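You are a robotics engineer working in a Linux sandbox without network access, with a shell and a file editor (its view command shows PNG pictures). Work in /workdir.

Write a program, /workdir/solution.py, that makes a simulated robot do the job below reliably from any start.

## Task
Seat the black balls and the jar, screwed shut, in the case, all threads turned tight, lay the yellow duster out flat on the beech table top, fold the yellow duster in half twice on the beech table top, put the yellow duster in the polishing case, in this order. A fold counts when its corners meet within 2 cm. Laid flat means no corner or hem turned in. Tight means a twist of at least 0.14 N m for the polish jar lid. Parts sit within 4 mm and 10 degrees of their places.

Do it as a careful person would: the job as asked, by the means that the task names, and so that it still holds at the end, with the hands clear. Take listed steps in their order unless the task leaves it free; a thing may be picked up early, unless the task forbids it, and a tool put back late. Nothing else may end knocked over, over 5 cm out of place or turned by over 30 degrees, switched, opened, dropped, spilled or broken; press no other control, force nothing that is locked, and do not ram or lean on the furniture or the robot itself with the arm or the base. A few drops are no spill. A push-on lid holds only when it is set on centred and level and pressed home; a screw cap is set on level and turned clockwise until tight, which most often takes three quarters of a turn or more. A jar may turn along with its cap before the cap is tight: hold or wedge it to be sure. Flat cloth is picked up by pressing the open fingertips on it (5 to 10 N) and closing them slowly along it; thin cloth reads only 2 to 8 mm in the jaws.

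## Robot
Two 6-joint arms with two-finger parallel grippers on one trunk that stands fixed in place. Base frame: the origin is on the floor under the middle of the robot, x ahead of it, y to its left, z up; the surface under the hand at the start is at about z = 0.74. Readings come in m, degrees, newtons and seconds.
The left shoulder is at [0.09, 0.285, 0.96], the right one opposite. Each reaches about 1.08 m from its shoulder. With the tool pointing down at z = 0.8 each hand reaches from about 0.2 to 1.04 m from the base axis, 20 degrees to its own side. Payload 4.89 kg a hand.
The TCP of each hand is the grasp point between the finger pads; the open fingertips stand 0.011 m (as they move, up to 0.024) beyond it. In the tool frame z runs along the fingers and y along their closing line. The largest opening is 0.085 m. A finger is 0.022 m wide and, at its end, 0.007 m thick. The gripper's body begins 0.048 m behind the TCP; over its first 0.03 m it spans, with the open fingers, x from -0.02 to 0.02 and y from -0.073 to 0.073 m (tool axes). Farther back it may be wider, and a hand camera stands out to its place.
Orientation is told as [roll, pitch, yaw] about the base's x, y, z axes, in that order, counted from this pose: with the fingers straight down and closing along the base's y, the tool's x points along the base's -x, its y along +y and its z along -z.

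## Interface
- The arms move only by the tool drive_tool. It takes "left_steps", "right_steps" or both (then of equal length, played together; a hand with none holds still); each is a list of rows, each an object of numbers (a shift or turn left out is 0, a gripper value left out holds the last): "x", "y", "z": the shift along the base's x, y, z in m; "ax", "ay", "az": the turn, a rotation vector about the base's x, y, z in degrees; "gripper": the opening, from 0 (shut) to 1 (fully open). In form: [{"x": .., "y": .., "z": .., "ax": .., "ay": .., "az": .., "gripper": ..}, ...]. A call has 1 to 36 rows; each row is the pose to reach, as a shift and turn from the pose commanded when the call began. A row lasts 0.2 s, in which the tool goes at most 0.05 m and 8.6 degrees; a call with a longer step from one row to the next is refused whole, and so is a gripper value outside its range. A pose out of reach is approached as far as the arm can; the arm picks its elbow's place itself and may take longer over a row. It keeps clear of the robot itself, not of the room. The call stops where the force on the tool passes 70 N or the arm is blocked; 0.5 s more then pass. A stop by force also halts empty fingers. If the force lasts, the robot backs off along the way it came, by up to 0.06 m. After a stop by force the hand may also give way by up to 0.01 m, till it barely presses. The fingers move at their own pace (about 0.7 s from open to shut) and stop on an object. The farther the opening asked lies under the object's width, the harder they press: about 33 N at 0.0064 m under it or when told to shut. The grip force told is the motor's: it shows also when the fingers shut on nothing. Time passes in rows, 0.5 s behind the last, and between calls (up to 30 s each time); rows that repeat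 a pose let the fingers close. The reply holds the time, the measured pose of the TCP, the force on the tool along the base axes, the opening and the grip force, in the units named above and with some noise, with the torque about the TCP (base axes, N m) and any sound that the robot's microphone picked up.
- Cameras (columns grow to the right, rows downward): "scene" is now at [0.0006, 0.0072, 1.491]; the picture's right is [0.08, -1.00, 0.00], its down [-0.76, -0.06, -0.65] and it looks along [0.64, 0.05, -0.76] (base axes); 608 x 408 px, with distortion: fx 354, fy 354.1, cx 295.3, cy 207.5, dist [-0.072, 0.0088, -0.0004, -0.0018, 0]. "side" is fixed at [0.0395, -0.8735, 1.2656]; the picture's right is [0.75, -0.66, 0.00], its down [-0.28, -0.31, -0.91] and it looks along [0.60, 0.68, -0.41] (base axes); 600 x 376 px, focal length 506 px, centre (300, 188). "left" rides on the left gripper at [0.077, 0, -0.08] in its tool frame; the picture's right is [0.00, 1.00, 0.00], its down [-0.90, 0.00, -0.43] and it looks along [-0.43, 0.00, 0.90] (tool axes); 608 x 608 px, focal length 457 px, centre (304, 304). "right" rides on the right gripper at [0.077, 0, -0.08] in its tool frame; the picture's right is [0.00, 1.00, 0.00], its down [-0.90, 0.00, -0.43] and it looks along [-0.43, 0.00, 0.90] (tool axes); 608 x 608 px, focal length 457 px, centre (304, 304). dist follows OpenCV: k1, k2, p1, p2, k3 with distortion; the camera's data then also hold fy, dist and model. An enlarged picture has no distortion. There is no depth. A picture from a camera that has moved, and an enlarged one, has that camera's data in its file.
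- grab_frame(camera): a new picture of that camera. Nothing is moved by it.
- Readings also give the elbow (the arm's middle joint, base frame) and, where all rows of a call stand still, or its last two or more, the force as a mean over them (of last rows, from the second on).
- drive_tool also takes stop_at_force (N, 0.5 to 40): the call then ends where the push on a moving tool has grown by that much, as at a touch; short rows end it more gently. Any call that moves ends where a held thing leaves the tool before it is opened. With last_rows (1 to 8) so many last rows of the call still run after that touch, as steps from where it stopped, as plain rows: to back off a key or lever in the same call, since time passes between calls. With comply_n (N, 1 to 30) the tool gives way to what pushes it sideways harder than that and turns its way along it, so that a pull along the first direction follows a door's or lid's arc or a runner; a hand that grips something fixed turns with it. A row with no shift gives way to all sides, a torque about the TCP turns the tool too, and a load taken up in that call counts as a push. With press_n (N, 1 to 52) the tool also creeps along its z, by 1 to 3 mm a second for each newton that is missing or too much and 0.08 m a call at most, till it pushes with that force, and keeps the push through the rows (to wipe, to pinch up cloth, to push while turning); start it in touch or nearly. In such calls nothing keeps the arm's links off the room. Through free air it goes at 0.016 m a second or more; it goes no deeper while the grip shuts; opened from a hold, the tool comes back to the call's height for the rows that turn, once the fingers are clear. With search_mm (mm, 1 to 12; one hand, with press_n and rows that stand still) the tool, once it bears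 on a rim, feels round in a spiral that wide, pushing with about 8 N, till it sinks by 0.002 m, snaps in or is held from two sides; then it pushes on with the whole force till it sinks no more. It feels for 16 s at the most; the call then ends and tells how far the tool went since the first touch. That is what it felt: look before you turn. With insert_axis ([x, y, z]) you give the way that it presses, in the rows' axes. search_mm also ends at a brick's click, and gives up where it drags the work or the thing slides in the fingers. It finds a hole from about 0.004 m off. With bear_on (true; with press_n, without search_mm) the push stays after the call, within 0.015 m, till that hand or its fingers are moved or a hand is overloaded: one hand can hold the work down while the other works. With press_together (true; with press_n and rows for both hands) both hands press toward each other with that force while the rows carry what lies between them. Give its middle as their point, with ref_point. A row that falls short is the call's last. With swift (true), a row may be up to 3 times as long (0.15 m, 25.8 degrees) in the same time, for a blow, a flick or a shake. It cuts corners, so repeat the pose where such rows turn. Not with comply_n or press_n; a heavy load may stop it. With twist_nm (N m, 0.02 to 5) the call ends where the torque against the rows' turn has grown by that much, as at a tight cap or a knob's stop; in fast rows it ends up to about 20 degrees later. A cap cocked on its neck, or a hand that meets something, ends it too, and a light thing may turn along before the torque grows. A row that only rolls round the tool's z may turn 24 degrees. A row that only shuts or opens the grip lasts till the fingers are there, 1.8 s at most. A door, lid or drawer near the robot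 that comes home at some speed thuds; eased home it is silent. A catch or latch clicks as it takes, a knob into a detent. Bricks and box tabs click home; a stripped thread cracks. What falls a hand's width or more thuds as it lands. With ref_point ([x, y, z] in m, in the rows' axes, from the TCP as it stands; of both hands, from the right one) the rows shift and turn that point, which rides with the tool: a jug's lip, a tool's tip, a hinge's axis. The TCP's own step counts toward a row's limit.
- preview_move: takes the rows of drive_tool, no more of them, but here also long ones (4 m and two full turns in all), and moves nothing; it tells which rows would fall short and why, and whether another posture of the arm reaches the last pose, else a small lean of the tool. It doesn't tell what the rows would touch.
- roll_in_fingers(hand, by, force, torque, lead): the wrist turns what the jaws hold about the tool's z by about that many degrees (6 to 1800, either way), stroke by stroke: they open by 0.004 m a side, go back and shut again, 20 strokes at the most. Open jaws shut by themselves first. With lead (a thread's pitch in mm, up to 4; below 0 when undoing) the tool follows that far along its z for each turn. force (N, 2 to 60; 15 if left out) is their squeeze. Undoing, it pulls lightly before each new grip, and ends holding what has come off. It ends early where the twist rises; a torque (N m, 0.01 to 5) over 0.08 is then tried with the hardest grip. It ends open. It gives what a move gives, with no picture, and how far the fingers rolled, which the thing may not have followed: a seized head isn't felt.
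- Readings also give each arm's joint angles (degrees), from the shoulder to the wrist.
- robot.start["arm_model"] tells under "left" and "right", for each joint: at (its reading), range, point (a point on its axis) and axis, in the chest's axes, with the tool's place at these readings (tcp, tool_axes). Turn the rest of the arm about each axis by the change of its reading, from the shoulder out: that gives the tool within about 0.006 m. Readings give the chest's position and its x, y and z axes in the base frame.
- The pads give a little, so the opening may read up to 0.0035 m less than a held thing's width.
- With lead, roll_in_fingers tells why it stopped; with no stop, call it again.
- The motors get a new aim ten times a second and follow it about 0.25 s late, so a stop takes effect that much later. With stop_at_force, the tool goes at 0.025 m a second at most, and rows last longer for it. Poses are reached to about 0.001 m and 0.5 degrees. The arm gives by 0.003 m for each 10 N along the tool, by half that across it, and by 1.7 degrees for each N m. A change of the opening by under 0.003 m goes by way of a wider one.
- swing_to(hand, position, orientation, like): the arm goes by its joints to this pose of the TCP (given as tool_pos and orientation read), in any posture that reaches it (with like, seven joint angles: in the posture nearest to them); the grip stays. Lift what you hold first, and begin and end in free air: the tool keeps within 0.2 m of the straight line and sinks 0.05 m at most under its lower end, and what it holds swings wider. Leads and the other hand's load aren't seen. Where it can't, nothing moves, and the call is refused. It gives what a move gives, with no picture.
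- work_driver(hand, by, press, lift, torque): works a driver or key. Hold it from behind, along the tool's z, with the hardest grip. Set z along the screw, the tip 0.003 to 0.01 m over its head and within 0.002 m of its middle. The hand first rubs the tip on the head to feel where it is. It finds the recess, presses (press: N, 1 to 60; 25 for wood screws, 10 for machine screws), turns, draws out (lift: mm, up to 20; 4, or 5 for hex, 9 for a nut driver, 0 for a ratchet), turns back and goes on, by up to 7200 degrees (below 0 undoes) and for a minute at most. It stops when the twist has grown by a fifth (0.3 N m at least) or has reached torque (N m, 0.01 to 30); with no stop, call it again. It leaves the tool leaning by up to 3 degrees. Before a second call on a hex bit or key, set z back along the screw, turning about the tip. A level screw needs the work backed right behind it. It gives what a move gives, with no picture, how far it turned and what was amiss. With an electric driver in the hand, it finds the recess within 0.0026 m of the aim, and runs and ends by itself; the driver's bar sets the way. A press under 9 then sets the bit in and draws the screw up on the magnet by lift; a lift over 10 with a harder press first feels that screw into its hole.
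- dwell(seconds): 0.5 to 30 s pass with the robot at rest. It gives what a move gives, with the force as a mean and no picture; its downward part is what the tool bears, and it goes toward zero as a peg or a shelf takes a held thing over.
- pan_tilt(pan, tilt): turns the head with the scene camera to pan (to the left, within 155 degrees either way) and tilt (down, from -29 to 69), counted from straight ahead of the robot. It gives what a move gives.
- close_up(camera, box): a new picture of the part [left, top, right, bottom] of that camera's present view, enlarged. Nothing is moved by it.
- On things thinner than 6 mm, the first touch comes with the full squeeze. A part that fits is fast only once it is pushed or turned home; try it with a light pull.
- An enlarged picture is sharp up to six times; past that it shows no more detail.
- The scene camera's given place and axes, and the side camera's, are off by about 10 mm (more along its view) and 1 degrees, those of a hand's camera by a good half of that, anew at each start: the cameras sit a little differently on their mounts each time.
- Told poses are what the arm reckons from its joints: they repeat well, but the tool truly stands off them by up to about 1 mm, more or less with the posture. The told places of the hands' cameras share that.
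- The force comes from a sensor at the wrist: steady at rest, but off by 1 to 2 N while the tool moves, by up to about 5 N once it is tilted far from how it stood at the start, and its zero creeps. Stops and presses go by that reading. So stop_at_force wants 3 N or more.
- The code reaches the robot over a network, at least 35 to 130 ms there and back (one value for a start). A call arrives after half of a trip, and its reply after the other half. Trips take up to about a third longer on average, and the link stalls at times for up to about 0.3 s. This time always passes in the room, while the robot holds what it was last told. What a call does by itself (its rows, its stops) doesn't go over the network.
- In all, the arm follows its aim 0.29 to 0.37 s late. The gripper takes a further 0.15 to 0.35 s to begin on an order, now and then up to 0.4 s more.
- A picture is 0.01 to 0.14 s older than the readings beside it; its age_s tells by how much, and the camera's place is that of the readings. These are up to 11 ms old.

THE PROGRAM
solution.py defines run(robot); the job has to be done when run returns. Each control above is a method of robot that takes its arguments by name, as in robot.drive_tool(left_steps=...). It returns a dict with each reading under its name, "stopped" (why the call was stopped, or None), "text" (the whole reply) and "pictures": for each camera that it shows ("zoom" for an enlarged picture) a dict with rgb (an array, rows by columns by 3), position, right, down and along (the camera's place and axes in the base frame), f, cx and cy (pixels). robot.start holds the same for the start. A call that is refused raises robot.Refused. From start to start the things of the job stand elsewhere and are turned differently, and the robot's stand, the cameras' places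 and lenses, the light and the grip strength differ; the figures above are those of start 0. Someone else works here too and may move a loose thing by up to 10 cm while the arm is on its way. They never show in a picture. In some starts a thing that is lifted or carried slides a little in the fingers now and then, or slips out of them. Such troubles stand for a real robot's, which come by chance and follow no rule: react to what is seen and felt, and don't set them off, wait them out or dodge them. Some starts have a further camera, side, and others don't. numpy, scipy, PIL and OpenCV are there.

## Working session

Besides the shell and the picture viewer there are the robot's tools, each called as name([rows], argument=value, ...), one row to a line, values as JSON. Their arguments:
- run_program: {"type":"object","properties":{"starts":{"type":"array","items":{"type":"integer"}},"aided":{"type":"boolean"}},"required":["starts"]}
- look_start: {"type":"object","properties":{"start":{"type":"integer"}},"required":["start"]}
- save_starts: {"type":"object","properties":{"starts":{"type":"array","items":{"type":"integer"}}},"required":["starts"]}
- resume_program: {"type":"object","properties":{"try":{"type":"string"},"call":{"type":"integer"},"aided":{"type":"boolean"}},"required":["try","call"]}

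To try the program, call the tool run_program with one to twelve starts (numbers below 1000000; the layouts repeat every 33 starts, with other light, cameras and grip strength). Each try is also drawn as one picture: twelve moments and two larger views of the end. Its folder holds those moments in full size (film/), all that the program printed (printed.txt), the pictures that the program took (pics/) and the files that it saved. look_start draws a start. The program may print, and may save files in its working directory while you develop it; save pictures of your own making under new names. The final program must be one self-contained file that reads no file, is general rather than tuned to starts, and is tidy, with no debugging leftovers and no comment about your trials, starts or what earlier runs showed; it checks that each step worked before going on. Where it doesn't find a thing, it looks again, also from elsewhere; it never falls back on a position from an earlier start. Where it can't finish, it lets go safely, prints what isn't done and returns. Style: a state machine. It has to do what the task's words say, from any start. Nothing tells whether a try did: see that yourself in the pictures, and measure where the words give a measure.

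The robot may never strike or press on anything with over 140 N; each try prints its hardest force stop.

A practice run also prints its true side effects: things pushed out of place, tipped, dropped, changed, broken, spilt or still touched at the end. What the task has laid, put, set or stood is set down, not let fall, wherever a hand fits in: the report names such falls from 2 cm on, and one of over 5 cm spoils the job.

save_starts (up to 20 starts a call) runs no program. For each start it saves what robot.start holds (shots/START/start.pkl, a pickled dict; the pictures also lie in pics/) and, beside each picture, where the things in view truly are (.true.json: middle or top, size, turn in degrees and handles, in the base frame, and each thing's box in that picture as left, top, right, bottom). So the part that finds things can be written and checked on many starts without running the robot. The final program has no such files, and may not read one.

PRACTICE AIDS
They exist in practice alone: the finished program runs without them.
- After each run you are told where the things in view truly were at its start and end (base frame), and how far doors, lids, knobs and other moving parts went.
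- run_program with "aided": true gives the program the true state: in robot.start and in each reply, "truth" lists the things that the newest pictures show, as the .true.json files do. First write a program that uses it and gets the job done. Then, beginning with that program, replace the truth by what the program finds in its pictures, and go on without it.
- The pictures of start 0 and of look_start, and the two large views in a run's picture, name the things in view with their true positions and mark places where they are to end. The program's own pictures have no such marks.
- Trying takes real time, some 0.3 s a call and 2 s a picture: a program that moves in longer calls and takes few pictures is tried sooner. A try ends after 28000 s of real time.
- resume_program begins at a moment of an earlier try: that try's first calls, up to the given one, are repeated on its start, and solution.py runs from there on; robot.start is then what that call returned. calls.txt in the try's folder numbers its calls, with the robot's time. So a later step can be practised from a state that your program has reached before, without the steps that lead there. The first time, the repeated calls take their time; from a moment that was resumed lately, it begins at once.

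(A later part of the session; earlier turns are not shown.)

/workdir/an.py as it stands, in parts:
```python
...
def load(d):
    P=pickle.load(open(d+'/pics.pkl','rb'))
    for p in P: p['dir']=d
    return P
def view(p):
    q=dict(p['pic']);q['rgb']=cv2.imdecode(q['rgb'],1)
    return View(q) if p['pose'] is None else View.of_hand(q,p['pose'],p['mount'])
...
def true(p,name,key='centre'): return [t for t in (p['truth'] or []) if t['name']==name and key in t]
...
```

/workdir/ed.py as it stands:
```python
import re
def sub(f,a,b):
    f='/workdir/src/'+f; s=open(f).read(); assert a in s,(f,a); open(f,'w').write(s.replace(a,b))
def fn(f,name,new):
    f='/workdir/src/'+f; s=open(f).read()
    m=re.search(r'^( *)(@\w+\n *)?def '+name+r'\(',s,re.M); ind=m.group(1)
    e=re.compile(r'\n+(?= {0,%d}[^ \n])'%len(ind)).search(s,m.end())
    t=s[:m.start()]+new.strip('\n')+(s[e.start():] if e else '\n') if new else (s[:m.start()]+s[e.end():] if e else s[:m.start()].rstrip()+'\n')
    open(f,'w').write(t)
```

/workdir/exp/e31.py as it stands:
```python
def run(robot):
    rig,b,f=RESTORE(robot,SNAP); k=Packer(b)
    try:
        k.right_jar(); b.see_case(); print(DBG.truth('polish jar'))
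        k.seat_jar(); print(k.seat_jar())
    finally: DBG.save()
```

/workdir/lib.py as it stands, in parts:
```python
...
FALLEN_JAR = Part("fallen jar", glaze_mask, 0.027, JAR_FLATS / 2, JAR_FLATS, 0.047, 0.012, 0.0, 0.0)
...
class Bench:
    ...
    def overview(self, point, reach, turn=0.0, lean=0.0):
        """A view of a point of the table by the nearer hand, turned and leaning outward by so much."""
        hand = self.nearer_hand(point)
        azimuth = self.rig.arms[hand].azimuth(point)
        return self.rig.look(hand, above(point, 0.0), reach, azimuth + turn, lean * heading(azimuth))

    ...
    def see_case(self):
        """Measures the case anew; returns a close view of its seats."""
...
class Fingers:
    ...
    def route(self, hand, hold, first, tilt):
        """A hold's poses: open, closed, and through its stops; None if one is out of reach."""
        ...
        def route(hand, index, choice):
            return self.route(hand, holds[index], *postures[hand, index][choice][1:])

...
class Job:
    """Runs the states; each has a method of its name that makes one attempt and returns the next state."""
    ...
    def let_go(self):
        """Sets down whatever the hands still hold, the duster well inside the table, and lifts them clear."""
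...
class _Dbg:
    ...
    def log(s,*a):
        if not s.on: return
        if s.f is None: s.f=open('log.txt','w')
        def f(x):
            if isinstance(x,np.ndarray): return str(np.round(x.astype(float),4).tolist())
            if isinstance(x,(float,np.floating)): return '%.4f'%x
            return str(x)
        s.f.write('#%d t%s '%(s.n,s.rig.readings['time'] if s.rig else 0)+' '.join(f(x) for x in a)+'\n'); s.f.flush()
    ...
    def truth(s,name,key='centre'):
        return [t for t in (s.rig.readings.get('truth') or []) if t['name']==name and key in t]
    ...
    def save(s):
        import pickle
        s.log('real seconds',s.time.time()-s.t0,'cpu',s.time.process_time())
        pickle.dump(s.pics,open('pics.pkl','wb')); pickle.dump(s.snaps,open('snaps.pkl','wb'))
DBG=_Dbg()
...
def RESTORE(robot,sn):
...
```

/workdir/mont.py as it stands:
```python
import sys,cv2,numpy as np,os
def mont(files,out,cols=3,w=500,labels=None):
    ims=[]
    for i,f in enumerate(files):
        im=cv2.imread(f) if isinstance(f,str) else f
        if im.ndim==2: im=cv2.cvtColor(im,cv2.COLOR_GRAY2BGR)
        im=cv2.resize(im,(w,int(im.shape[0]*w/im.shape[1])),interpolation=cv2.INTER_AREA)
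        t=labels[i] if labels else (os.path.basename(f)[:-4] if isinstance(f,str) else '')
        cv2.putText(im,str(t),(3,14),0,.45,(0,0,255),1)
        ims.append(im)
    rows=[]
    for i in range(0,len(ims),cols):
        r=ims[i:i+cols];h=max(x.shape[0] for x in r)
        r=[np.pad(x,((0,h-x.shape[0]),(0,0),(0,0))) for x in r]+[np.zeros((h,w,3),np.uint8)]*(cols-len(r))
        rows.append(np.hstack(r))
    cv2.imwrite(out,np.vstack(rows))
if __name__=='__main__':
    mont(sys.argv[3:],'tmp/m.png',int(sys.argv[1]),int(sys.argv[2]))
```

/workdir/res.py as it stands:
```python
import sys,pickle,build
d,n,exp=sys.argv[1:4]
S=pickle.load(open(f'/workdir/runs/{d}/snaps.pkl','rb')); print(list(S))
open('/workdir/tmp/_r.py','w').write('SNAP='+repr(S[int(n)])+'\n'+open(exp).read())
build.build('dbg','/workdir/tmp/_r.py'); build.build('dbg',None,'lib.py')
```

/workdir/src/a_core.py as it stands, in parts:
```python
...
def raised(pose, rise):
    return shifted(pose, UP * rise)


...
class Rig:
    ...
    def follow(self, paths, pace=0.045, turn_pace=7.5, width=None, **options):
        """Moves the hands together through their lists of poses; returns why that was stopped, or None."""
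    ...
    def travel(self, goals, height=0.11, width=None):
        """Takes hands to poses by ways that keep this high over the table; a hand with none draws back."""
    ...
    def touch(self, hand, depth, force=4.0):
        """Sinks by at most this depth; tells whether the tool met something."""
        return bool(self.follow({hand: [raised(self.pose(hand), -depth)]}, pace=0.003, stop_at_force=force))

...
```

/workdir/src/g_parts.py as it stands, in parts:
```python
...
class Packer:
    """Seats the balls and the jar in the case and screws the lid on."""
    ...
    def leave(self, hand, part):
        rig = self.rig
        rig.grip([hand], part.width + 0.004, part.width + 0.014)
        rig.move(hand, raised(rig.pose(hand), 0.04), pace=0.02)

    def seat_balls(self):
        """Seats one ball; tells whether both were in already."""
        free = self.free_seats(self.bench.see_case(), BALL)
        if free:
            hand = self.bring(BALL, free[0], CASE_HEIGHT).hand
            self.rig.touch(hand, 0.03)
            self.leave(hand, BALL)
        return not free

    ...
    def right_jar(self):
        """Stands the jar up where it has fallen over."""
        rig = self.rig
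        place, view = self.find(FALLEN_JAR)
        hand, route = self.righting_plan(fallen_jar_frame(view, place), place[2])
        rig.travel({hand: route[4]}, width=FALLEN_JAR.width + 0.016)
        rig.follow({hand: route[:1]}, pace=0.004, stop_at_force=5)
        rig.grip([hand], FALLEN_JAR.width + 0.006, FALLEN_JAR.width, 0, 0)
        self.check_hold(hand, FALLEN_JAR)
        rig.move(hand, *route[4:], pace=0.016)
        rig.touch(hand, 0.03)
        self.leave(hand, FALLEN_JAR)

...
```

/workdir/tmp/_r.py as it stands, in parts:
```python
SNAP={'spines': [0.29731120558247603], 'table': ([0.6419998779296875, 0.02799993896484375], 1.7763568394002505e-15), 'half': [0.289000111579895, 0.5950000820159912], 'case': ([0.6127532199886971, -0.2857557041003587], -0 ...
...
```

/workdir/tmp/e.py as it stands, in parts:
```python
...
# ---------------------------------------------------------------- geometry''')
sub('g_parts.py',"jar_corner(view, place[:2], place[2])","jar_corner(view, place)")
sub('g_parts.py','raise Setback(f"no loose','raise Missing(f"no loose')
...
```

```bash
cd /workdir && cat src/i_folder.py; cat tmp/d.py; cat an.py
```

```text
# ---------------------------------------------------------------- spreading, folding and stowing

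PINCH_DEPTH, BUNCH_DEPTH, BUNCH_WIDTH, BUNCH_FORCE = 0.015, 0.055, 0.08, 9
OVERHANG, BRINK_GAP, OFF_MIDDLE = 0.028, 0.005, 0.046


class Folder:
    """Spreads, folds and stows the duster."""

    def __init__(self, bench):
        self.bench, self.rig, self.fingers = bench, bench.rig, Fingers(bench.rig)
        self.site = self.place = None
        self.hangs = self.strokes = self.spins = self.tugs = self.undone = 0
        self.spines, self.held, self.tried = [], [], []

    def laid(self, place, move, spines=()):
        """Notes where a move has left the duster, where it held it, and the bearings of the spines of its folds."""
        self.place, self.spines = place, list(spines)
        self.held = [place_of(TIP, route[-1])[:2] for route in move.routes.values()]
        self.tried, self.strokes, self.spins, self.tugs = [], 0, 0, 0

    def choose_site(self):
        """The place and direction for spreading the duster that both hands reach best."""
        bench, choices = self.bench, []
        for along, turn in itertools.product(np.arange(-0.5, 0.5, 0.02), range(-60, 61, 30)):
            depth = 0.05 + DUSTER_SIDE / 2 * abs(heading(turn)).sum()
            site = Frame(bench.table.to_base([depth - bench.half[0], along]), bench.table.angle + turn)
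            corners = site.to_base(rectangle(DUSTER_SIDE / 2))
            room = self.room_by_case(site.origin) - 0.002 * abs(turn)
            if abs(along) < bench.half[1] - 0.23 and room > 0.21:
                reach = max(distance(corner, self.rig.arms[hand].base[:2]) for corner, hand in zip(corners[::3], HANDS))
                choices.append((max(reach, 0.9) + 0.01 * reach - 0.3 * min(room, 0.27) + abs(turn) / 900, site))
        return min(choices, key=lambda choice: choice[0])[1]

    def trail(self, length):
        """Frames and heights that let this much hanging cloth down before the table and draw it onto the edge."""
        table, site = self.bench.table, self.site
        slant = (site.angle - table.angle) / 2
        depth, along = table.to_local(site.origin) + (self.bench.half[0], 0)
        edge = table.to_base([-self.bench.half[0], along - depth * np.tan(np.radians(slant))])
        before = Frame(edge - 0.04 * table.axes[0], table.angle)
        return [(before, length + 0.05), (before, length - 0.08),
                (Frame(edge + 0.2 * length * table.axes[0], table.angle + 0.7 * slant), 0.05)]

    def ahead(self, along):
        return Frame(self.site.to_base([along, 0]), self.site.angle)

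    def see(self):
        """The duster's shape, from a view of all of it."""
        bench = self.bench
        self.site = self.site or self.choose_site()
        wide = (find_duster(view, view.ground(view.centre), 0.5, 0.002) for view in bench.search_views())
        known = [] if self.place is None else [self.place]
        for place in itertools.chain(known, (shape.centre for shape in wide if shape)):
            for _ in range(3):
                shape = find_duster(bench.overview(place, 0.52, lean=-12), place)
                if shape is None or shape.is_whole() and distance(shape.centre, place) < 0.08:
                    break
                place = shape.centre
            if shape:
                self.place = shape.centre
                DBG.cloth("seen"); DBG.pics[-1]["tag"] = "duster"; DBG.seen = DBG.pics[-1]; DBG.note(folds=len(self.spines), cover=shape.cover); DBG.snap(self)  #DBG
                return shape
        raise Setback("the duster is not in sight")

    def draw_out(self, tip, floor=0.0):
        """Hangs the duster from one tip and trails it over the site; tells whether that could be done."""
        middle = self.site.origin + 0.02 * self.away()
        way = unit(self.bench.table.axes[0] + 0.7 * self.away())
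        point, turn = tip.point + PINCH_DEPTH * tip.inward, wrap(bearing(-way) - bearing(tip.inward))
        stops = [stop(point, 0.06), stop((point + self.place) / 2, 0.25)]
        stops += [stop(middle + along * way, height, turn) for along, height in (
            (-0.14, 0.41), (-0.14, 0.38), (0.14, 0.035), (0.15, 0.004), (0.24, 0.004))]
        move = self.fingers.plan([Hold(point, bearing(tip.inward), PINCH_WIDTH, stops)], slack=45)
        if move:
            DBG.note(op="single", picks=[tip.point], cost=move.cost)  #DBG
            self.tried.append(tip.point)
            self.fingers.pinch(move, PINCH_WIDTH, floor)
            self.fingers.carry(move, last=-4, pace=0.035)
            self.hangs = 0
            self.laid(middle + 0.05 * way, move)
            self.fingers.unpinch(move, PINCH_WIDTH)
        return bool(move)

    def hem(self, tips):
        """The frame midway between two tips that faces away from the rest of the duster."""
        a, b = (tip.point for tip in tips)
        out = heading(bearing(a - b) + 90)
        return Frame((a + b) / 2, bearing(out * np.sign(out @ (a - self.place))))

    def hang_plan(self, tips):
        """A move that lifts the duster by two tips and draws it over the table's edge onto the site, same side up."""
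        hem, holds = self.hem(tips), []
        if abs(wrap(self.bench.table.angle - hem.angle)) > 110:
            return None
        way = [(Frame(hem.to_base([-0.02, 0]), hem.angle), 0.04),
               (Frame((hem.origin + self.place) / 2, hem.angle), 0.28),
               *self.trail(DUSTER_SIDE), (self.ahead(0.06), 0.02), (self.ahead(0.05), 0.004), (self.ahead(0.15), 0.004)]
        for tip in tips:
            point = tip.point + PINCH_DEPTH * tip.inward
            closing = hem.angle + 180 + 20 * np.sign(hem.to_local(point)[1])
            holds.append(Hold(point, closing, PINCH_WIDTH, carried(point, hem, way)))
        return self.fingers.plan(holds, slack=45)

    def lay_out(self, shape, tips):
        """Lays the duster out by two tips, or first turns it for that; tells whether either could be done."""
        move, facing = self.hang_plan(tips), self.hem(tips).angle
        if self.spins < 2 and (move is None or move.cost > 2.6 + self.spins and abs(wrap(facing - self.site.angle)) > 30):
            self.spins += 1
            self.slide(Frame(self.place, facing), self.ahead(-0.02), lag=40 * shape.cover)
            return True
        if move is None:
            return False
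        DBG.note(op="pair", picks=[tip.point for tip in tips], cost=move.cost, ends=[r[-1] for r in move.routes.values()])  #DBG
        self.tried += [tip.point for tip in tips]
        self.fingers.pinch(move, PINCH_WIDTH)
        self.hangs += 1
        self.fingers.carry(move, last=7, pace=0.035)
        slack = DUSTER_SIDE - 0.005 - distance(tips[0].point, tips[1].point)
        if slack > 0.01:
            move = self.fingers.stretch(move, slack)
        self.fingers.carry(move, first=7, last=-4, pace=0.03)
        self.laid(self.ahead(-0.02).origin, move)
        self.fingers.unpinch(move, PINCH_WIDTH)
        return True

    def smooth(self, corner, inward, reach):
        """Pins the cloth with one finger this far inside a corner, and strokes it lightly outward with the other."""
        move = self.fingers.plan([Hold(corner, bearing(inward), reach, [stop(corner, 0.03)])], slack=30)
        if move:
            (hand, route), = move.routes.items()
            poses = [shifted(pose, np.r_[np.zeros(4), -1.8 * inward]) for pose in route[1::-1]]
            self.fingers.begin(move._replace(routes={hand: poses}), (0.003, reach), STROKE_FORCE + 1)
            self.fingers.withdraw([hand])

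    def tidy(self, shape):
        """Strokes out the corners of a nearly flat duster that fall short, else squares it; tells whether it did."""
        dents = [(corner, dent) for corner, dent in zip(shape.corners(), shape.dents()) if 0.007 < dent < 0.05]
        if self.strokes or not dents:
            return max(shape.dents()) < 0.013 and self.square(shape)
        self.strokes += 1
        for corner, dent in dents:
            DBG.note(op="smooth", picks=[d[0] for d in dents])  #DBG
            inward = unit(shape.centre - corner)
            self.smooth(corner + max(0.0, 2 * dent - 0.065) * inward, inward, min(0.08, 0.06 + dent))
        return True

    def square(self, shape):
        """Draws out the flat duster's hem or diagonal that lacks most of its length; tells whether it did."""
        points, holds = shape.points(), []
        lack, *ends = max(((DUSTER_SIDE - 0.003) * (1 if (j - i) % 2 else np.sqrt(2)) - distance(*points[[i, j]]), i, j)
                          for i, j in itertools.combinations(range(4), 2))
        if not 0.008 < lack < 0.04 or self.tugs >= 4:
            return False
        for corner, other in itertools.permutations(points[ends]):
            point, out = corner + 0.025 * unit(shape.centre - corner), unit(corner - other)
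            holds.append(Hold(point, bearing(out), 0.0, [stop(point, 0), stop(point + (lack / 2 + 0.001) * out, 0)]))
        move = self.fingers.plan(holds, slack=75)
        if move:
            DBG.note(op="tug", picks=list(points[ends]), lack=lack, cost=move.cost)  #DBG
            self.tugs += 1
            self.fingers.slide(move, 0.004)
        return bool(move)

    def retried(self, tip, deeper=0.0):
        """A tip, taken further in and valued less for each time that the fingers missed it."""
        misses = sum(distance(tip.point, point) < 0.03 for point in self.tried)
        point = self.bench.on_table(tip.point + (deeper + 0.005 * misses) * tip.inward, 0.0)
        return Tip(point, tip.inward, tip.merit - 0.4 * misses)

    def hem_merit(self, shape, tips):
        """The log of the odds that two tips are the ends of one hem, less if it has to be turned or was just held."""
        a, b = (tip.point for tip in tips)
        across = Frame(a, bearing(b - a)).to_local(shape.outline)[:, 1]
        bulge, misfit = min(across.max(), -across.min()), abs(shape.way_round(a, b) - 0.29)
        merit = 0.8 * sum(tip.merit for tip in tips) - 0.87 * np.log(10 * misfit + 0.1) - 24 * bulge
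        again = sum(distance(point, held) < 0.06 for point in (a, b) for held in self.held) >= 2
        turn = abs(wrap(self.hem(tips).angle - self.site.angle))
        return merit - 200 * max(distance(a, b) - 0.297, 0) - 2 * again - (0.2 + self.spins) * turn / 120

    def spread(self, shape):
        """Opens the duster further: by two tips, or by one where that has long been in vain."""
        if self.spines:
            self.spines, self.hangs = [], math.inf
            self.undone += 1
        if min(map(self.room_by_case, shape.outline[::10])) < 0.005:
            tips = [self.retried(tip, 0.015) for tip in shape.tips()]
            if any(self.draw_out(tip, CASE_HEIGHT) for tip in sorted(tips, key=lambda tip: -tip.merit)):
                return
        if shape.cover > 0.88 and self.tidy(shape):
            return
        tips = [self.retried(tip) for tip in shape.tips() if self.room_by_case(tip.point) > 0.025]
        pairs = [(a, b) for a, b in itertools.combinations(tips, 2) if 0.15 < distance(a.point, b.point) < 0.315]
        pairs.sort(key=lambda pair: -self.hem_merit(shape, pair))
        patience = np.interp(shape.cover, (0.3, 0.6, 0.9), (3, 6, 12))
        if self.hangs < patience and any(self.lay_out(shape, pair) for pair in pairs[:5]):
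            return
        tips.sort(key=lambda tip: -tip.merit - 15 * distance(tip.point, shape.centre))
        if not any(map(self.draw_out, tips)):
            raise Setback("no tip of the duster is in reach")

    def away(self):
        """The way from the case toward the site, square to the case's side."""
        case = self.bench.case
        return max((sign * axis for axis in case.axes for sign in (1, -1)),
                   key=lambda way: way @ (self.site.origin - case.origin))

    def turn_over_plan(self, brink, length, spine):
        """A move that takes the end that overhangs at a brink, near its corners, and lays it on the other, this far in.

        It swerves toward the spine on the way, so that the spine's drooping end lands trailing, not tucked under.
        """
        start = brink.to_base([BRINK_GAP, 0]) - OFF_MIDDLE * heading(spine)
        out, run = brink.axes[0], 2 * (length + BRINK_GAP) - DUSTER_SIDE - 0.006
        approach = [above(start + gap * out, height) for gap, height in ((0.04, -0.028), (0.003, -0.026), (0, 0.002))]
        for first in (70, 63, 56, 49):
            arc = ((0, 0, 0, first), (0.04, 0, 0.12, 0.75 * first), (0.2, 0, 0.28, 22), (0.5, 0.04, 0.36, 0),
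                   (0.8, 0.08, 0.23, -15), (0.98, 0.04, 0.1, -42), (1, 0.01, 0, -52))
            move = self.fingers.edge_plan(approach, [
                stop(start + run * (aside * heading(spine) - along * out), 0.009 + run * rise, lean=-lean * out)
                for along, aside, rise, lean in arc])
            if move:
                return move._replace(cost=-first)
        return None

    def choose_brink(self):
        """A place on the table's edge, facing outward, from which a hand can make the second fold."""
        bench, choices = self.bench, []
        for turn, along in itertools.product((90, 180, 270), np.arange(-0.5, 0.5, 0.02)):
            depth, width = bench.half[::-1] if turn % 180 else bench.half
            side = Frame(bench.table.origin, bench.table.angle + turn)
            brink = Frame(side.to_base([depth, along]), side.angle)
            if abs(along) < width - 0.1 and self.room_by_case(brink.to_base([-0.2, 0])) > 0.22:
                spine = self.spines[0] + wrap(brink.angle + 90 - self.spines[0], 180)
                move = self.turn_over_plan(brink, DUSTER_SIDE - OVERHANG, spine)
                if move:
                    detour = distance(brink.origin, self.site.origin) + abs(brink.axes[0] @ self.site.axes[0])
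                    choices.append((move.cost + 30 * detour, brink))
        if not choices:
            raise Setback("no edge of the table is in reach")
        return min(choices, key=lambda choice: choice[0])[1]

    def halving_plan(self, ends):
        """A move that lifts the duster by the ends of a midline and draws it, doubled, onto the site."""
        line, angle = unit(ends[1] - ends[0]), self.bench.table.angle
        first = Frame(ends.mean(axis=0), angle + wrap(bearing(line) + 90 - angle, 180))
        way = [(first, 0.06), (first, 0.18), *self.trail(DUSTER_SIDE / 2), (self.ahead(0.01), 0.025),
               (self.ahead(0.035), 0.004)]
        holds = []
        for point in (ends[0] + 0.017 * line, ends[1] - 0.017 * line):
            stops = np.array(carried(point, first, way))
            stops[-3:, 4:] = -35 * self.site.axes[0]
            holds.append(Hold(point, first.angle, 0.0, stops))
        move = self.fingers.plan(holds)
        return move and move._replace(cost=move.cost + abs(first.angle - angle) / 60)

    def fold_once(self, shape):
        """Lifts the duster along its midline, so that it hangs double, and lays it down."""
        middles = midpoints(shape.points())
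        move = cheapest(self.halving_plan(ends) for ends in (middles[::2], middles[1::2]))
        if move is None:
            self.slide(box_around(shape.outline, self.site.angle)[0], self.site)
            return
        self.bench.overview(self.place, 0.5, -80); DBG.pics[-1]["tag"] = "side"  #DBG
        DBG.note(op="fold1", picks=[place_of(TIP, r[0])[:2] for r in move.routes.values()], cost=move.cost)  #DBG
        self.fingers.pinch(move, 0.034)
        self.fingers.carry(move, last=7)
        self.fingers.carry(move, first=7)
        self.laid(self.ahead(-0.035).origin, move, [self.site.angle])
        self.fingers.brush_off(dict(zip(HANDS, [(0.012, 0.032), (0.012, -0.032)] @ self.site.axes)), 0.006)

    def fold_twice(self, shape):
        """Slides one end of the halved duster over the table's edge, takes it there and lays it on the other."""
        brink, middles = self.choose_brink(), midpoints(shape.corners())
        inner, outer = sorted(max(middles[::2], middles[1::2], key=lambda ends: distance(*ends)), key=brink.axes[0].dot)
        way, length = unit(outer - inner), -brink.to_local(inner)[0] - 0.003 * bool(self.tried)
        move = self.turn_over_plan(Frame(inner + length * way, bearing(way)), length, self.spines[0])
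        if move is None or abs(wrap(bearing(way) - brink.angle)) > 6 or abs(length + OVERHANG - DUSTER_SIDE) > 0.007:
            self.slide(Frame(inner + (DUSTER_SIDE - 0.1) * way, bearing(way)),
                       Frame(brink.to_base([OVERHANG - 0.1, 0]), brink.angle))
            return
        DBG.note(op="fold2", picks=[inner, outer])  #DBG
        self.tried.append(outer)
        self.fingers.clamp(move)
        self.fingers.check_hold(move.routes, TWO_LAYERS if len(self.tried) < 3 else 0.0)
        self.fingers.carry(move, first=3, pace=0.02)
        self.laid(inner + DUSTER_SIDE / 4 * way, move, [*self.spines, bearing(way)])
        DBG.pic(next(iter(move.routes)), "laid")  #DBG
        self.fingers.brush_off(dict.fromkeys(move.routes, -0.03 * way), 0.015)

    def room_by_case(self, point):
        return -depth_in(self.bench.case.to_base(rectangle(CASE_HALF)), point)

    def slide(self, start, goal, lag=0.0):
        """Slides the duster, whose rim may lag in a turn, from one frame to another or as far as a hand reaches well."""
        plans = []
        for share in (1.0, 0.7, 0.5, 0.3):
            shift, turn = share * (goal.origin - start.origin), share * wrap(goal.angle - start.angle)
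            move = self.fingers.slide_plan(start.origin, start.origin + shift, turn, np.clip(turn / 2, -lag, lag))
            plans.append((move.cost - share if move else np.inf, move, shift, turn))
        _, move, shift, turn = min(plans, key=lambda plan: plan[0])
        DBG.note(op="slide", cost=move and move.cost)  #DBG
        self.fingers.slide(move, SLIDE_WIDTH)
        end = Frame(start.origin + shift, start.angle + turn)
        self.place, *self.held = end.to_base(start.to_local([self.place, *self.held]))
        self.spines = [spine + turn for spine in self.spines]

    def is_neat(self, shape):
        """Whether the duster lies as it should after its folds so far; each fold undone leaves creases to allow for."""
        limits = (FLAT, HALVED, STOWED if self.room_by_case(shape.centre) < 0 else QUARTERED)[len(self.spines)]
        return shape.fault(self.spines, limits) < min(0.0007 * self.undone, 0.003) * bool(self.spines)

    def is_stowed(self, shape):
        return (abs(self.bench.case.to_local(shape.outline) - TRAY_AT) < TRAY_HALF + 0.002).all()

    def stow(self, shape):
        """Slides the folded duster up to the case, bunches its closed corner and draws it over the rim into the tray."""
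        across = bearing(-self.away())
        side = np.sign(heading(across - 90) @ self.bench.table.axes[0])
        tray = Frame(self.bench.case.to_base(TRAY_AT), across - 45 * side)
        ready = Frame(tray.to_base([-0.25, -0.044 * side]), tray.angle + 10 * side)
        apex = max(shape.corners(), key=sum(map(heading, self.spines)).dot)
        packet = Frame(shape.centre, bearing(apex - shape.centre))
        point, turn = apex - BUNCH_DEPTH * packet.axes[0], wrap(tray.angle - packet.angle)
        end = distance(point, packet.origin)
        way = (-0.064, 0.021 * side, 0.06), (end - 0.03, 0.005 * side, 0.035), (end, 0, 0.015), (end, 0, 0.015)
        stops = [stop(point + 0.01 * packet.axes[0], 0.06)] + [stop(tray.to_base(at), rise, turn) for *at, rise in way]
        move = self.fingers.plan([Hold(point, packet.angle + 90, 0.0, stops)])
        in_place = move and abs(wrap(ready.angle - packet.angle)) < 12 and distance(packet.origin, ready.origin) < 0.02
        if distance(packet.origin, tray.origin) < 0.045:
            self.slide(packet, tray)
        elif not in_place and self.room_by_case(packet.origin) > 0.05:
            self.slide(packet, ready)
        else:
            DBG.note(op="stow", picks=[point])  #DBG
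            self.fingers.pinch(move, BUNCH_WIDTH, CASE_HEIGHT / 2, BUNCH_FORCE)
            self.fingers.carry(move, last=5, pace=0.015)
            DBG.pic(next(iter(move.routes)), "laid")  #DBG
            self.fingers.carry(move, first=5, last=-4, pace=0.015)
            DBG.pic(next(iter(move.routes)), "laid")  #DBG
            self.laid(tray.origin, move, [spine + turn for spine in self.spines])
            self.fingers.unpinch(move, BUNCH_WIDTH)
from an import *
from mock import Mock
import time,lib
class FP:
    def __init__(s,C):
        s.scale=.001; s.corner=C.mean(0)-.25; st=np.arange(500); s.points=s.corner+np.stack(np.meshgrid(st,st),-1)*.001; s.light=s.red=s.seen=np.zeros((500,500))
    to_cells=Plan.to_cells; inside=Plan.inside
for s in (0,31,10,17,23,13,20,6,3):
    k=lib._K[s]; ang=-45*(s==10); tb=Frame(k[2:],ang); cs=tb.to_base([-.03,-.315])
    rig=Rig(Mock(s));b=Bench(rig);f=Folder(b);b.table=tb;b.half=np.array([.287,.595]);b.case=Frame(cs,ang);rig.facing=ang
    f.site=f.choose_site();f.place=f.site.origin;C=f.site.to_base(rectangle(.146));o=[s,tb.to_local(f.site.origin).round(2),f.site.angle-ang]; f.held=[]
    seat=np.r_[b.case.to_base(POCKET_AT),.055]; arm=rig.arms['right']; o.append('lid %s'%Packer(b).least_pitch(arm,LID,(np.r_[cs,0],0),(seat,arm.azimuth(seat)+9)))
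    T=[Tip(c,unit(f.place-c),1) for c in C]
    for nm,i,j in(('L',0,1),('R',2,3),('F',3,0),('N',1,2)):
        t=time.time(); m=f.hang_plan([T[i],T[j]]); o.append(nm+(':%.1f'%m.cost+str([(round(wrap(r[-1][3]+90-f.site.angle,180)),round(np.linalg.norm(r[-1][4:]))) for r in m.routes.values()]).replace(' ','') if m else '-')+'(%.0fs)'%(time.time()-t))
    def do(g,C):
        DBG.seen={}; f.place=C.mean(0)
        try: g(Shape(resampled(C,.001),FP(C)))
        except Setback as e: o.append(str(e))
        o.append('%s:%.1f'%(DBG.seen.get('op'),DBG.seen.get('cost') or 0)); return DBG.seen.get('op')
    do(f.spread,C); do(f.spread,C-f.site.axes[0]*.02); f.hangs=99; do(f.spread,Frame(k[:2],20).to_base(rectangle(.06)))
    do(f.fold_once,C); br=f.choose_brink(); m=f.turn_over_plan(br,.265); o+=[tb.to_local(br.origin).round(2),list(m.routes),round(m.cost,3)]
    while do(f.fold_twice,Frame(f.place,f.spines[0]).to_base(rectangle(np.array([.073,.146]))))=='slide' and len(o)<24: pass
    while do(f.stow,Frame(f.place,f.spines[1]).to_base(rectangle(.073)))=='slide' and len(o)<26: pass
    print(*o)
import sys,pickle,glob,json,os
sys.path.insert(0,'/workdir')
from lib import *
from mont import mont
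def load(d):
    P=pickle.load(open(d+'/pics.pkl','rb'))
    for p in P: p['dir']=d
    return P
def view(p):
    q=dict(p['pic']);q['rgb']=cv2.imdecode(q['rgb'],1)
    return View(q) if p['pose'] is None else View.of_hand(q,p['pose'],p['mount'])
def dirs(n): return sorted(glob.glob(f'/workdir/runs/{int(n):03d}_*'),key=lambda d:int(''.join(c for c in d.split('start')[1].split('_')[0] if c.isdigit())))
def true(p,name,key='centre'): return [t for t in (p['truth'] or []) if t['name']==name and key in t]
def top(p,half=0.22,mark=True):
    v=view(p);c=v.ground([304,226]);s=find_duster(v,c)
    if s: c=s.centre
    pl=Plan(v,c,half,0.001,0.002);im=pl.rgb[...,::-1].copy()
    if mark:
        for t in true(p,'yellow duster'):
            for k in t['own_corners']: cv2.circle(im,tuple(map(int,pl.to_cells(v.ground(v.project(np.array(k)),0.002)))),3,(255,0,0),-1)
        for k in p.get('picks',[]): cv2.circle(im,tuple(map(int,pl.to_cells(k))),9,(0,0,255),2)
    return np.ascontiguousarray(im.transpose(1,0,2)[::-1,::-1])
def states(n,cols=6,w=160,sel=None):
    ims=[];lab=[]
    for d in dirs(n):
        s=d.split('start')[1]
        if sel and s not in sel: continue
        P=[p for p in load(d) if p['tag']=='duster']
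        r=[top(p) for p in P];l=[f"{s} #{p['n']}" for p in P]
        k=-len(r)%cols;ims+=r+[np.zeros((10,10,3),'u1')]*k;lab+=l+['']*k
    return ims,lab
def num(d): return d.split('start')[1]
def gaps(K):
    D=cdist(K,K)*1000; return round(min(max(D[0,1],D[2,3]),max(D[0,3],D[1,2]))),round(D.max())
def steps(n,keep=lambda s:True,cols=12,w=150,half=0.2,sel=None):
    ims=[];lab=[]
    for d in dirs(n):
        if not os.path.exists(d+'/pics.pkl') or sel and int(num(d)) not in sel: continue
        P=[p for p in load(d) if 'step' in p and keep(p['step'])]
        r=[top(p,half) for p in P];l=[]
        for p in P:
            t=true(p,'yellow duster'); l.append(f"{num(d)} {p['step']} "+(f"{t[0]['lies_open']} "+('' if p['step'][0]=='s' else str(gaps(t[0]['own_corners'])[t[0]['lies_open']<.38])) if t else ''))
        k=-len(r)%cols;ims+=r+[np.zeros((10,10,3),'u1')]*k;lab+=l+['']*k
    mont(ims,'tmp/m.png',cols,w,lab)
def seq(n,keep=lambda s:True,cols=17,w=115,half=0.19,sel=None):
    ims=[];lab=[]
    for d in dirs(n):
        if not os.path.exists(d+'/pics.pkl') or sel and int(num(d)) not in sel: continue
        P=[p for p in load(d) if p['tag']=='duster' and keep(p)]
        r=[top(p,half) for p in P];l=[]
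        for i,p in enumerate(P):
            op=p.get('op','')
            l.append((num(d)+' ' if i==0 else '')+(p.get('variant','pair')+'f'*bool(p.get('flips'))+'s'*('stretch' in p) if op=='pair' else op)+'!'*('setback' in p)+'L'*(min(p.get('widths2',[1]))<.0007))
        k=-len(r)%cols;ims+=r+[np.zeros((10,10,3),'u1')]*k;lab+=l+['']*k
    mont(ims,'tmp/m.png',cols,w,lab)
def K_(p): t=true(p,'yellow duster'); return np.array(t[0]['own_corners']) if t else np.zeros((4,3))
def shape_(p): v=view(p); return find_duster(v,v.ground([304,226]))
def seq(n,keep=lambda s:True,cols=17,w=115,half=0.19,sel=None,pad=True):
    ims=[];lab=[]
    for d in dirs(n):
        if not os.path.exists(d+'/pics.pkl') or sel and int(num(d)) not in sel: continue
        P=[p for p in load(d) if p['tag']=='duster' and keep(p)]
        r=[top(p,half) for p in P];l=[(num(d)+' ' if i==0 else '')+p.get('op','')+'!'*('setback' in p) for i,p in enumerate(P)]
        k=-len(r)%cols*pad;ims+=r+[np.zeros((10,10,3),'u1')]*k;lab+=l+['']*k
    mont(ims,'tmp/m.png',cols,w,lab)
def q_(p):
    K=K_(p); return round(1000*np.linalg.norm(K-np.roll(K,1,0),axis=1).min()) if p['folds']==0 else gaps(K)[p['folds']-1]
def report(n):
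    for d in dirs(n):
        if not os.path.exists(d+'/pics.pkl'): print(num(d),'none'); continue
        P=[p for p in load(d) if p['tag']=='duster']
        print(num(d),' '.join('%s %s%s'%(q_(p) if p['truth'] else '',p.get('op','-'),'!'*('setback' in p)) for p in P))
        T=Counter(l.strip().replace('Setback in ','')[:95] for l in open(d+'/printed.txt')); print('    ',' | '.join(f'{v}x {k}' for k,v in T.items()))
def cstate(p):
    if 'cs' not in p:
        s=shape_(p); K=K_(p); p['cs']=None
        if s and s.cover>.86 and K.any():
            C=s.corners(); j=cdist(K[:,:2],C).argmin(1)
            if len(set(j))==4: p['cs']=[(round(1000*distance(k[:2],C[i])),round(1000*(k[2]-.741)),round(-1000*depth_in(s.outline,C[i])),C[i]) for k,i in zip(K,j)]
    return p['cs']
def trans(ns):
    import collections
    R=collections.defaultdict(list)
    for n in ns:
      for d in dirs(n):
        if not os.path.exists(d+'/pics.pkl'): continue
        P=[p for p in load(d) if p['tag']=='duster']
        for a,b in zip(P,P[1:]):
            op=a.get('op')
            if op is None or 'setback' in a or not cstate(b): continue
            op=a.get('variant',op)+'f'*bool(a.get('flips')) if op!='smooth' else op
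            for i in range(4):
                held=cdist([K_(a)[i,:2]],a['picks']).min()<.06
                if op=='smooth' and not held: continue
                R[op,bool(held)].append((cstate(a)[i][:2] if cstate(a) else None,cstate(b)[i][:2]))
    return R
```

```bash
cd /workdir && cp -r src old/src_0345 && sed -i 's/m=f.turn_over_plan(br,.265)/m=f.turn_over_plan(br,.265,f.spines[0]+wrap(br.angle+90-f.spines[0],180))/' tmp/d.py && python3 res.py 044_start150 94 exp/e31.py && time python3 - < tmp/d.py
```

```text
[94]
0 [-0.09  0.06] 0.0 lid 0 L:3.3[(25,0),(20,0)](2s) R:1.4[(-20,10),(20,0)](1s) F:0.2[(-20,0),(20,0)](1s) N-(0s) pair:0.2 pair:1.4 single:0.1 fold1:0.4 [-0.1  0.6] ['left'] -70 slide:0.0 fold2:0.0 slide:0.0 stow:0.0
31 [-0.09  0.  ] 0.0 lid 18 L-(1s) R:5.8[(-5,42),(-10,0)](2s) F:3.1[(-20,28),(20,2)](1s) N-(0s) pair:3.1 slide:0.0 single:0.7 fold1:2.2 [-0.16  0.6 ] ['left'] -56 slide:0.0 fold2:0.0 slide:0.0 stow:0.0
10 [-0.04  0.18] 60.0 lid 0 L-(0s) R-(0s) F:2.4[(-20,0),(20,26)](0s) N-(0s) pair:2.4 slide:0.0 single:1.7 fold1:3.1 [-0.29  0.22] ['right'] -70 slide:0.0 fold2:0.0 slide:0.0 stow:0.0
17 [-0.09  0.06] 0.0 lid 0 L:0.8[(-20,0),(20,0)](1s) R:1.4[(-20,0),(20,10)](1s) F:0.1[(-20,0),(20,0)](0s) N-(0s) pair:0.1 pair:0.8 single:0.1 fold1:0.3 [-0.1  0.6] ['left'] -70 slide:0.0 fold2:0.0 slide:0.0 stow:0.0
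23 [-0.09  0.06] 0.0 lid 0 L-(1s) R:1.3[(-20,10),(20,0)](1s) F:0.2[(-20,0),(20,0)](0s) N-(0s) pair:0.2 pair:1.3 single:0.1 fold1:0.6 [-0.1  0.6] ['left'] -70 slide:0.0 fold2:0.0 slide:0.0 stow:0.0
13 [-0.09  0.12] 0.0 lid 0 L:5.6[(25,10),(20,20)](1s) R:5.6[(-20,20),(-25,10)](1s) F:0.2[(-20,0),(20,0)](1s) N-(0s) pair:0.2 slide:0.0 single:0.4 fold1:1.4 [-0.1  0.6] ['left'] -70 slide:0.0 fold2:0.0 slide:0.0 stow:0.0
20 [-0.09  0.  ] 0.0 lid 8 L-(1s) R:2.9[(-20,12),(5,10)](1s) F:1.3[(-20,12),(20,0)](1s) N-(0s) pair:1.3 slide:0.0 single:0.2 fold1:1.6 [-0.18  0.6 ] ['left'] -70 slide:0.0 fold2:0.0 slide:0.0 stow:0.0
6 [-0.09  0.06] 0.0 lid 0 L:1.2[(-5,0),(20,0)](1s) R:1.5[(-20,0),(20,10)](1s) F:0.1[(-20,0),(20,0)](0s) N-(0s) pair:0.1 pair:1.2 single:0.0 fold1:0.3 [-0.1  0.6] ['left'] -70 slide:0.0 fold2:0.0 slide:0.0 stow:0.0
3 [-0.09  0.02] 0.0 lid 0 L:4.3[(25,0),(20,10)](1s) R:2.6[(-20,10),(5,0)](1s) F:0.2[(-20,0),(20,0)](1s) N-(0s) pair:0.2 slide:0.0 single:0.0 fold1:0.8 [-0.1  0.6] ['left'] -70 slide:0.0 fold2:0.0 slide:0.0 stow:0.0
real	1m4.633s
user	1m4.468s
sys	0m0.320s
```

resume_program(try="044_start150", call=94, aided=true)

```text
start 150: the program crashed; ended at 173 s after 16 calls; force stops 0; side effects: none; picture: runs/056_start150/film.png
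truly, at the start (base frame, m): polish jar middle [0.603, -0.259, 0.763], turned -174.0 degrees; black ball middle [0.745, -0.132, 0.746], turned 20.0 degrees; black ball middle [0.605, -0.196, 0.746], turned -118.0 degrees; polish jar lid middle [0.712, -0.494, 0.746], turned 35.0 degrees; yellow duster middle [0.696, 0.377, 0.762], its own corners [[0.704, 0.39, 0.741], [0.729, 0.297, 0.741], [0.664, 0.344, 0.787], [0.67, 0.509, 0.741]], 20% lying open; beech table top top [0.843, 0.03, 0.74], turned 90.0 degrees; polishing case top [0.779, -0.285, 0.745], turned -90.0 degrees; ball rest middle [0.617, -0.368, 0.744], turned 0.0 degrees; polishing case middle [0.813, -0.285, 0.75], turned -90.0 degrees
truly, at the end (base frame, m): polish jar middle [0.628, -0.202, 0.761], turned 8.0 degrees; black ball middle [0.905, -0.355, 0.762], turned -134.0 degrees; polish jar lid middle [0.712, -0.494, 0.746], turned 35.0 degrees; yellow duster middle [0.696, 0.377, 0.762], its own corners [[0.704, 0.39, 0.741], [0.729, 0.297, 0.741], [0.664, 0.344, 0.787], [0.67, 0.509, 0.741]], 20% lying open; beech table top top [0.843, 0.03, 0.74], turned 90.0 degrees; polishing case top [0.779, -0.285, 0.745], turned -90.0 degrees; ball rest middle [0.617, -0.368, 0.744], turned 0.0 degrees; polishing case middle [0.813, -0.285, 0.75], turned -90.0 degrees
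Traceback (most recent call last):
  File "solution.py", line 1983, in run
    k.right_jar(); b.see_case(); print(DBG.truth('polish jar'))
    ~~~~~~~~~~~^^
  File "solution.py", line 1149, in right_jar
    self.check_hold(hand, FALLEN_JAR)
    ~~~~~~~~~~~~~~~^^^^^^^^^^^^^^^^^^
  File "solution.py", line 1052, in check_hold
    raise Setback(f"the {part.name} is not held as it should be")
<run_path>.Setback: the fallen jar is not held as it should be
```

```bash
cd /workdir && cut -c1-330 runs/056_start150/log.txt | tail -12; ls runs/056_start150 runs/056_start150/film
```

```text
#6 t156.3   . grab_frame {'camera': 'right'} pic 1
#7 t159.1   . drive_tool {'left_steps': 9, 'right_steps': 9} l [0.524, 0.5426, 1.0406] [31.0, 0.1, -0.1] w 0.0848 g 0.0000 F [-0.1, -0.5, 0.9] Tz 0.0200 r [0.6535, -0.3245, 1.1892] [-3.4, 0.1, 0.2] w 0.0851 g 0.1000 F [-0.4, 0.7, 0.2] Tz -0.0100 
#8 t160.2   . dwell {'seconds': 0.5} 
#9 t160.2   . grab_frame {'camera': 'right'} pic 2
#9 t160.2 case [0.8122, -0.2861] -0.3442 0.5878
#10 t163.9   . drive_tool {'left_steps': 9, 'right_steps': 9} l [0.5239, 0.542, 1.0398] [31.0, 0.1, -0.1] w 0.0848 g 0.1000 F [-0.4, 0.4, 0.7] Tz -0.0200 r [0.6242, -0.2579, 0.9103] [2.7, -0.1, -0.4] w 0.0851 g 0.2000 F [0.1, 0.0, -0.1] Tz -0.0100 
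#11 t165.0   . dwell {'seconds': 0.5} 
#12 t165.0   . grab_frame {'camera': 'right'} pic 3
#13 t168.4   . drive_tool {'left_steps': 8, 'right_steps': 8} l [0.5239, 0.5429, 1.0399] [31.0, 0.1, -0.1] w 0.0627 g 0.1000 F [-0.3, -0.1, 0.5] Tz 0.0100 r [0.6164, -0.2577, 0.8008] [-11.3, 27.4, -5.3] w 0.0634 g 0.1000 F [1.6, 0.9, -1.3] Tz -0.0400 
#14 t170.0   . drive_tool {'right_steps': 8, 'stop_at_force': 5} r [0.6165, -0.2577, 0.7946] [-11.2, 27.4, -5.1] w 0.0634 g 0.7000 F [1.9, 0.5, -0.1] Tz -0.0400 stopped in row 5 (right hand): the force on the tool changed by as much as was asked; the commanded pose now lies on the row's line, as far along as the tool got
#15 t172.8   . drive_tool {'right_steps': 4} r [0.6164, -0.2577, 0.7945] [-11.2, 27.3, -5.1] w 0.0000 g 35.7000 F [1.8, 0.5, -0.8] Tz -0.0400 
#15 t172.8 real seconds 162.6567 cpu 2.3070
runs/056_start150:
calls.txt
film
film.png
log.txt
pics
pics.pkl
printed.txt
snaps.pkl
solution.py

runs/056_start150/film:
00_0s.png
01_13s.png
02_32s.png
03_45s.png
04_58s.png
05_77s.png
06_88s.png
07_108s.png
08_122s.png
09_137s.png
10_164s.png
11_173s.png
```

View /workdir/runs/056_start150/film.png

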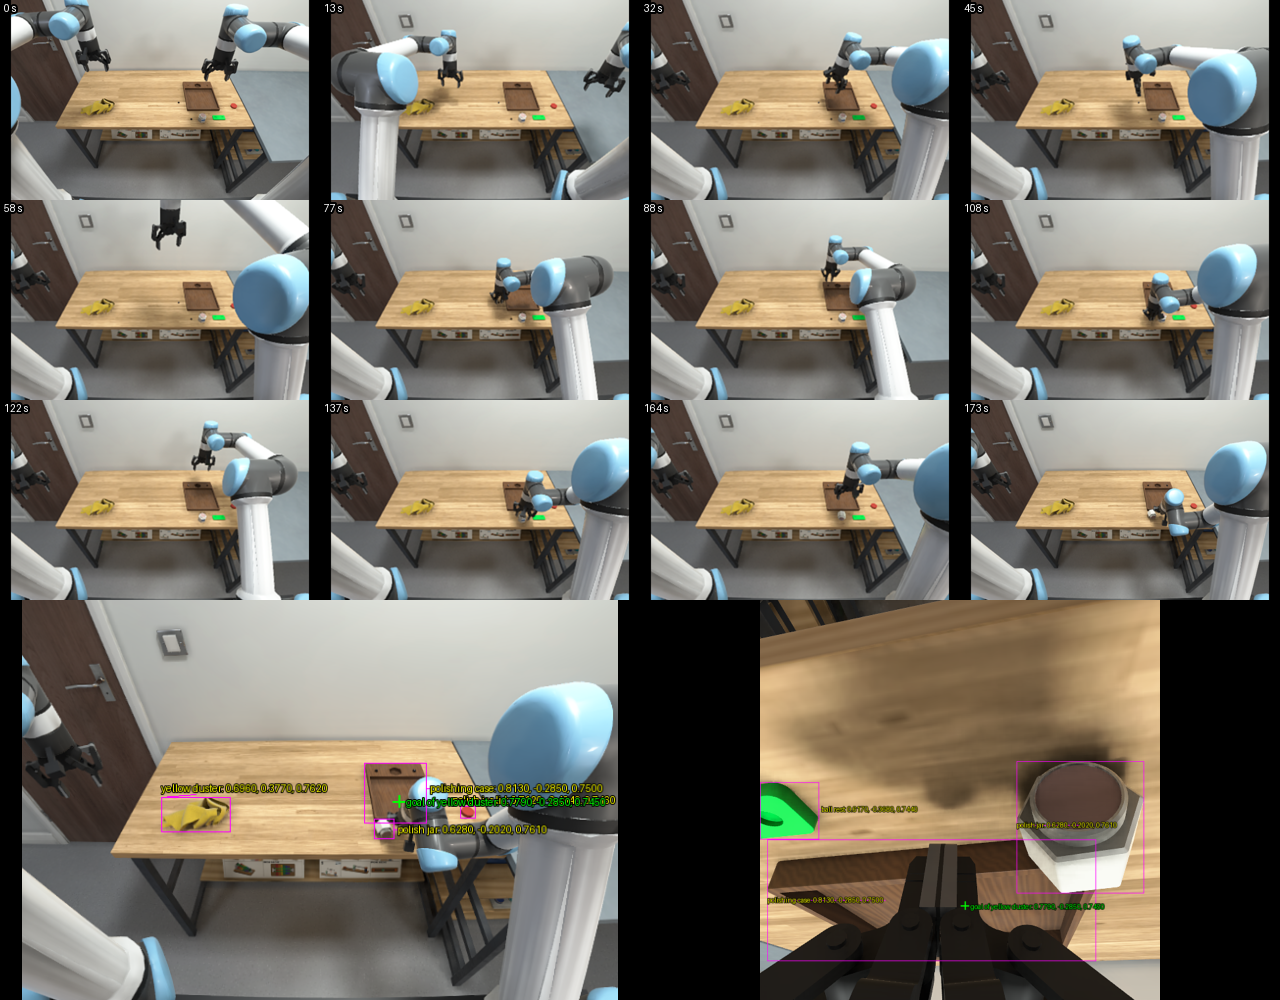

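```bash
cd /workdir && cut -c1-200 runs/056_start150/log.txt | head -8; cat > tmp/x.py <<'E'
from an import *
P=load('runs/056_start150')
for p in P: print(p['n'],[(t['centre'],t.get('turn')) for t in true(p,'polish jar')])
mont([view(p).rgb[...,::-1].copy() for p in P],'tmp/m.png',4,400,[str(p['n']) for p in P])
E
python3 - < tmp/x.py
```

```text
#1 t150.1   . drive_tool {'left_steps': 11, 'right_steps': 11} l [0.6564, 0.3484, 1.189] [5.9, -0.2, -0.1] w 0.0848 g 0.1000 F [-0.9, -0.1, -0.2] Tz 0.0000 r [0.5231, -0.5463, 1.0401] [-31.3, -0.2, 0.
#2 t151.2   . dwell {'seconds': 0.5} 
#3 t151.2   . grab_frame {'camera': 'left'} pic 0
#4 t155.2   . drive_tool {'left_steps': 15, 'right_steps': 15} l [0.5239, 0.5428, 1.0397] [31.1, 0.1, 0.4] w 0.0848 g 0.0000 F [-0.4, -0.4, 0.3] Tz 0.0100 r [0.6595, -0.0292, 1.1888] [22.4, 0.1, 0.1] 
#5 t156.3   . dwell {'seconds': 0.5} 
#6 t156.3   . grab_frame {'camera': 'right'} pic 1
#7 t159.1   . drive_tool {'left_steps': 9, 'right_steps': 9} l [0.524, 0.5426, 1.0406] [31.0, 0.1, -0.1] w 0.0848 g 0.0000 F [-0.1, -0.5, 0.9] Tz 0.0200 r [0.6535, -0.3245, 1.1892] [-3.4, 0.1, 0.2] w 
#8 t160.2   . dwell {'seconds': 0.5} 
3 [([0.617, -0.258, 0.761], None)]
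6 [([0.617, -0.258, 0.761], None)]
9 [([0.617, -0.258, 0.761], None)]
12 [([0.617, -0.258, 0.761], None)]
```

View /workdir/tmp/m.png

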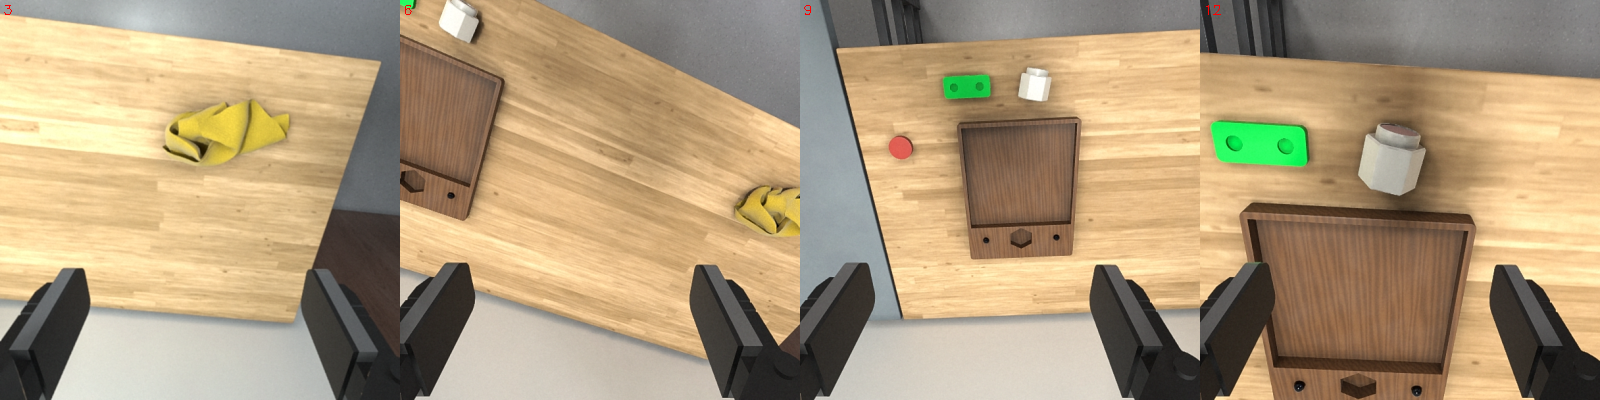

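```bash
cd /workdir && python3 - <<'E'
from ed import *
sub('g_parts.py','''        rig.travel({hand: route[4]}, width=FALLEN_JAR.width + 0.016)
        rig.follow({hand: route[:1]}, pace=0.004, stop_at_force=5)
''','''        rig.travel({hand: raised(route[0], 0.06)}, width=FALLEN_JAR.width + 0.016)
        DBG.pic(hand, "righting"); DBG.log(DBG.truth("polish jar"))  #DBG
        rig.follow({hand: route[:1]}, pace=0.004, stop_at_force=5)
        DBG.pic(hand, "righting"); DBG.log(DBG.truth("polish jar"))  #DBG
''')
sub('g_parts.py','''        rig.touch(hand, 0.03)
        self.leave(hand, FALLEN_JAR)
''','''        DBG.pic(hand, "righting"); DBG.log(DBG.truth("polish jar"))  #DBG
        rig.touch(hand, 0.03)
        DBG.pic(hand, "righting"); DBG.log(DBG.truth("polish jar"))  #DBG
        self.leave(hand, FALLEN_JAR)
''')
E
cat > exp/e31.py <<'E'
def run(robot):
    rig,b,f=RESTORE(robot,SNAP); k=Packer(b)
    job=Job(robot); job.rig=rig; job.bench=b; job.folder=f; job.packer=k
    try:
        b.views=[b.overview(np.array([.62,-.25]),.4)]
        for i in range(3):
            try: k.right_jar(); break
            except Setback as e: print(e); job.let_go()
        b.see_case(); print(DBG.truth('polish jar'))
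    finally: DBG.save()
E
python3 res.py 044_start150 94 exp/e31.py
```

```text
[94]
```

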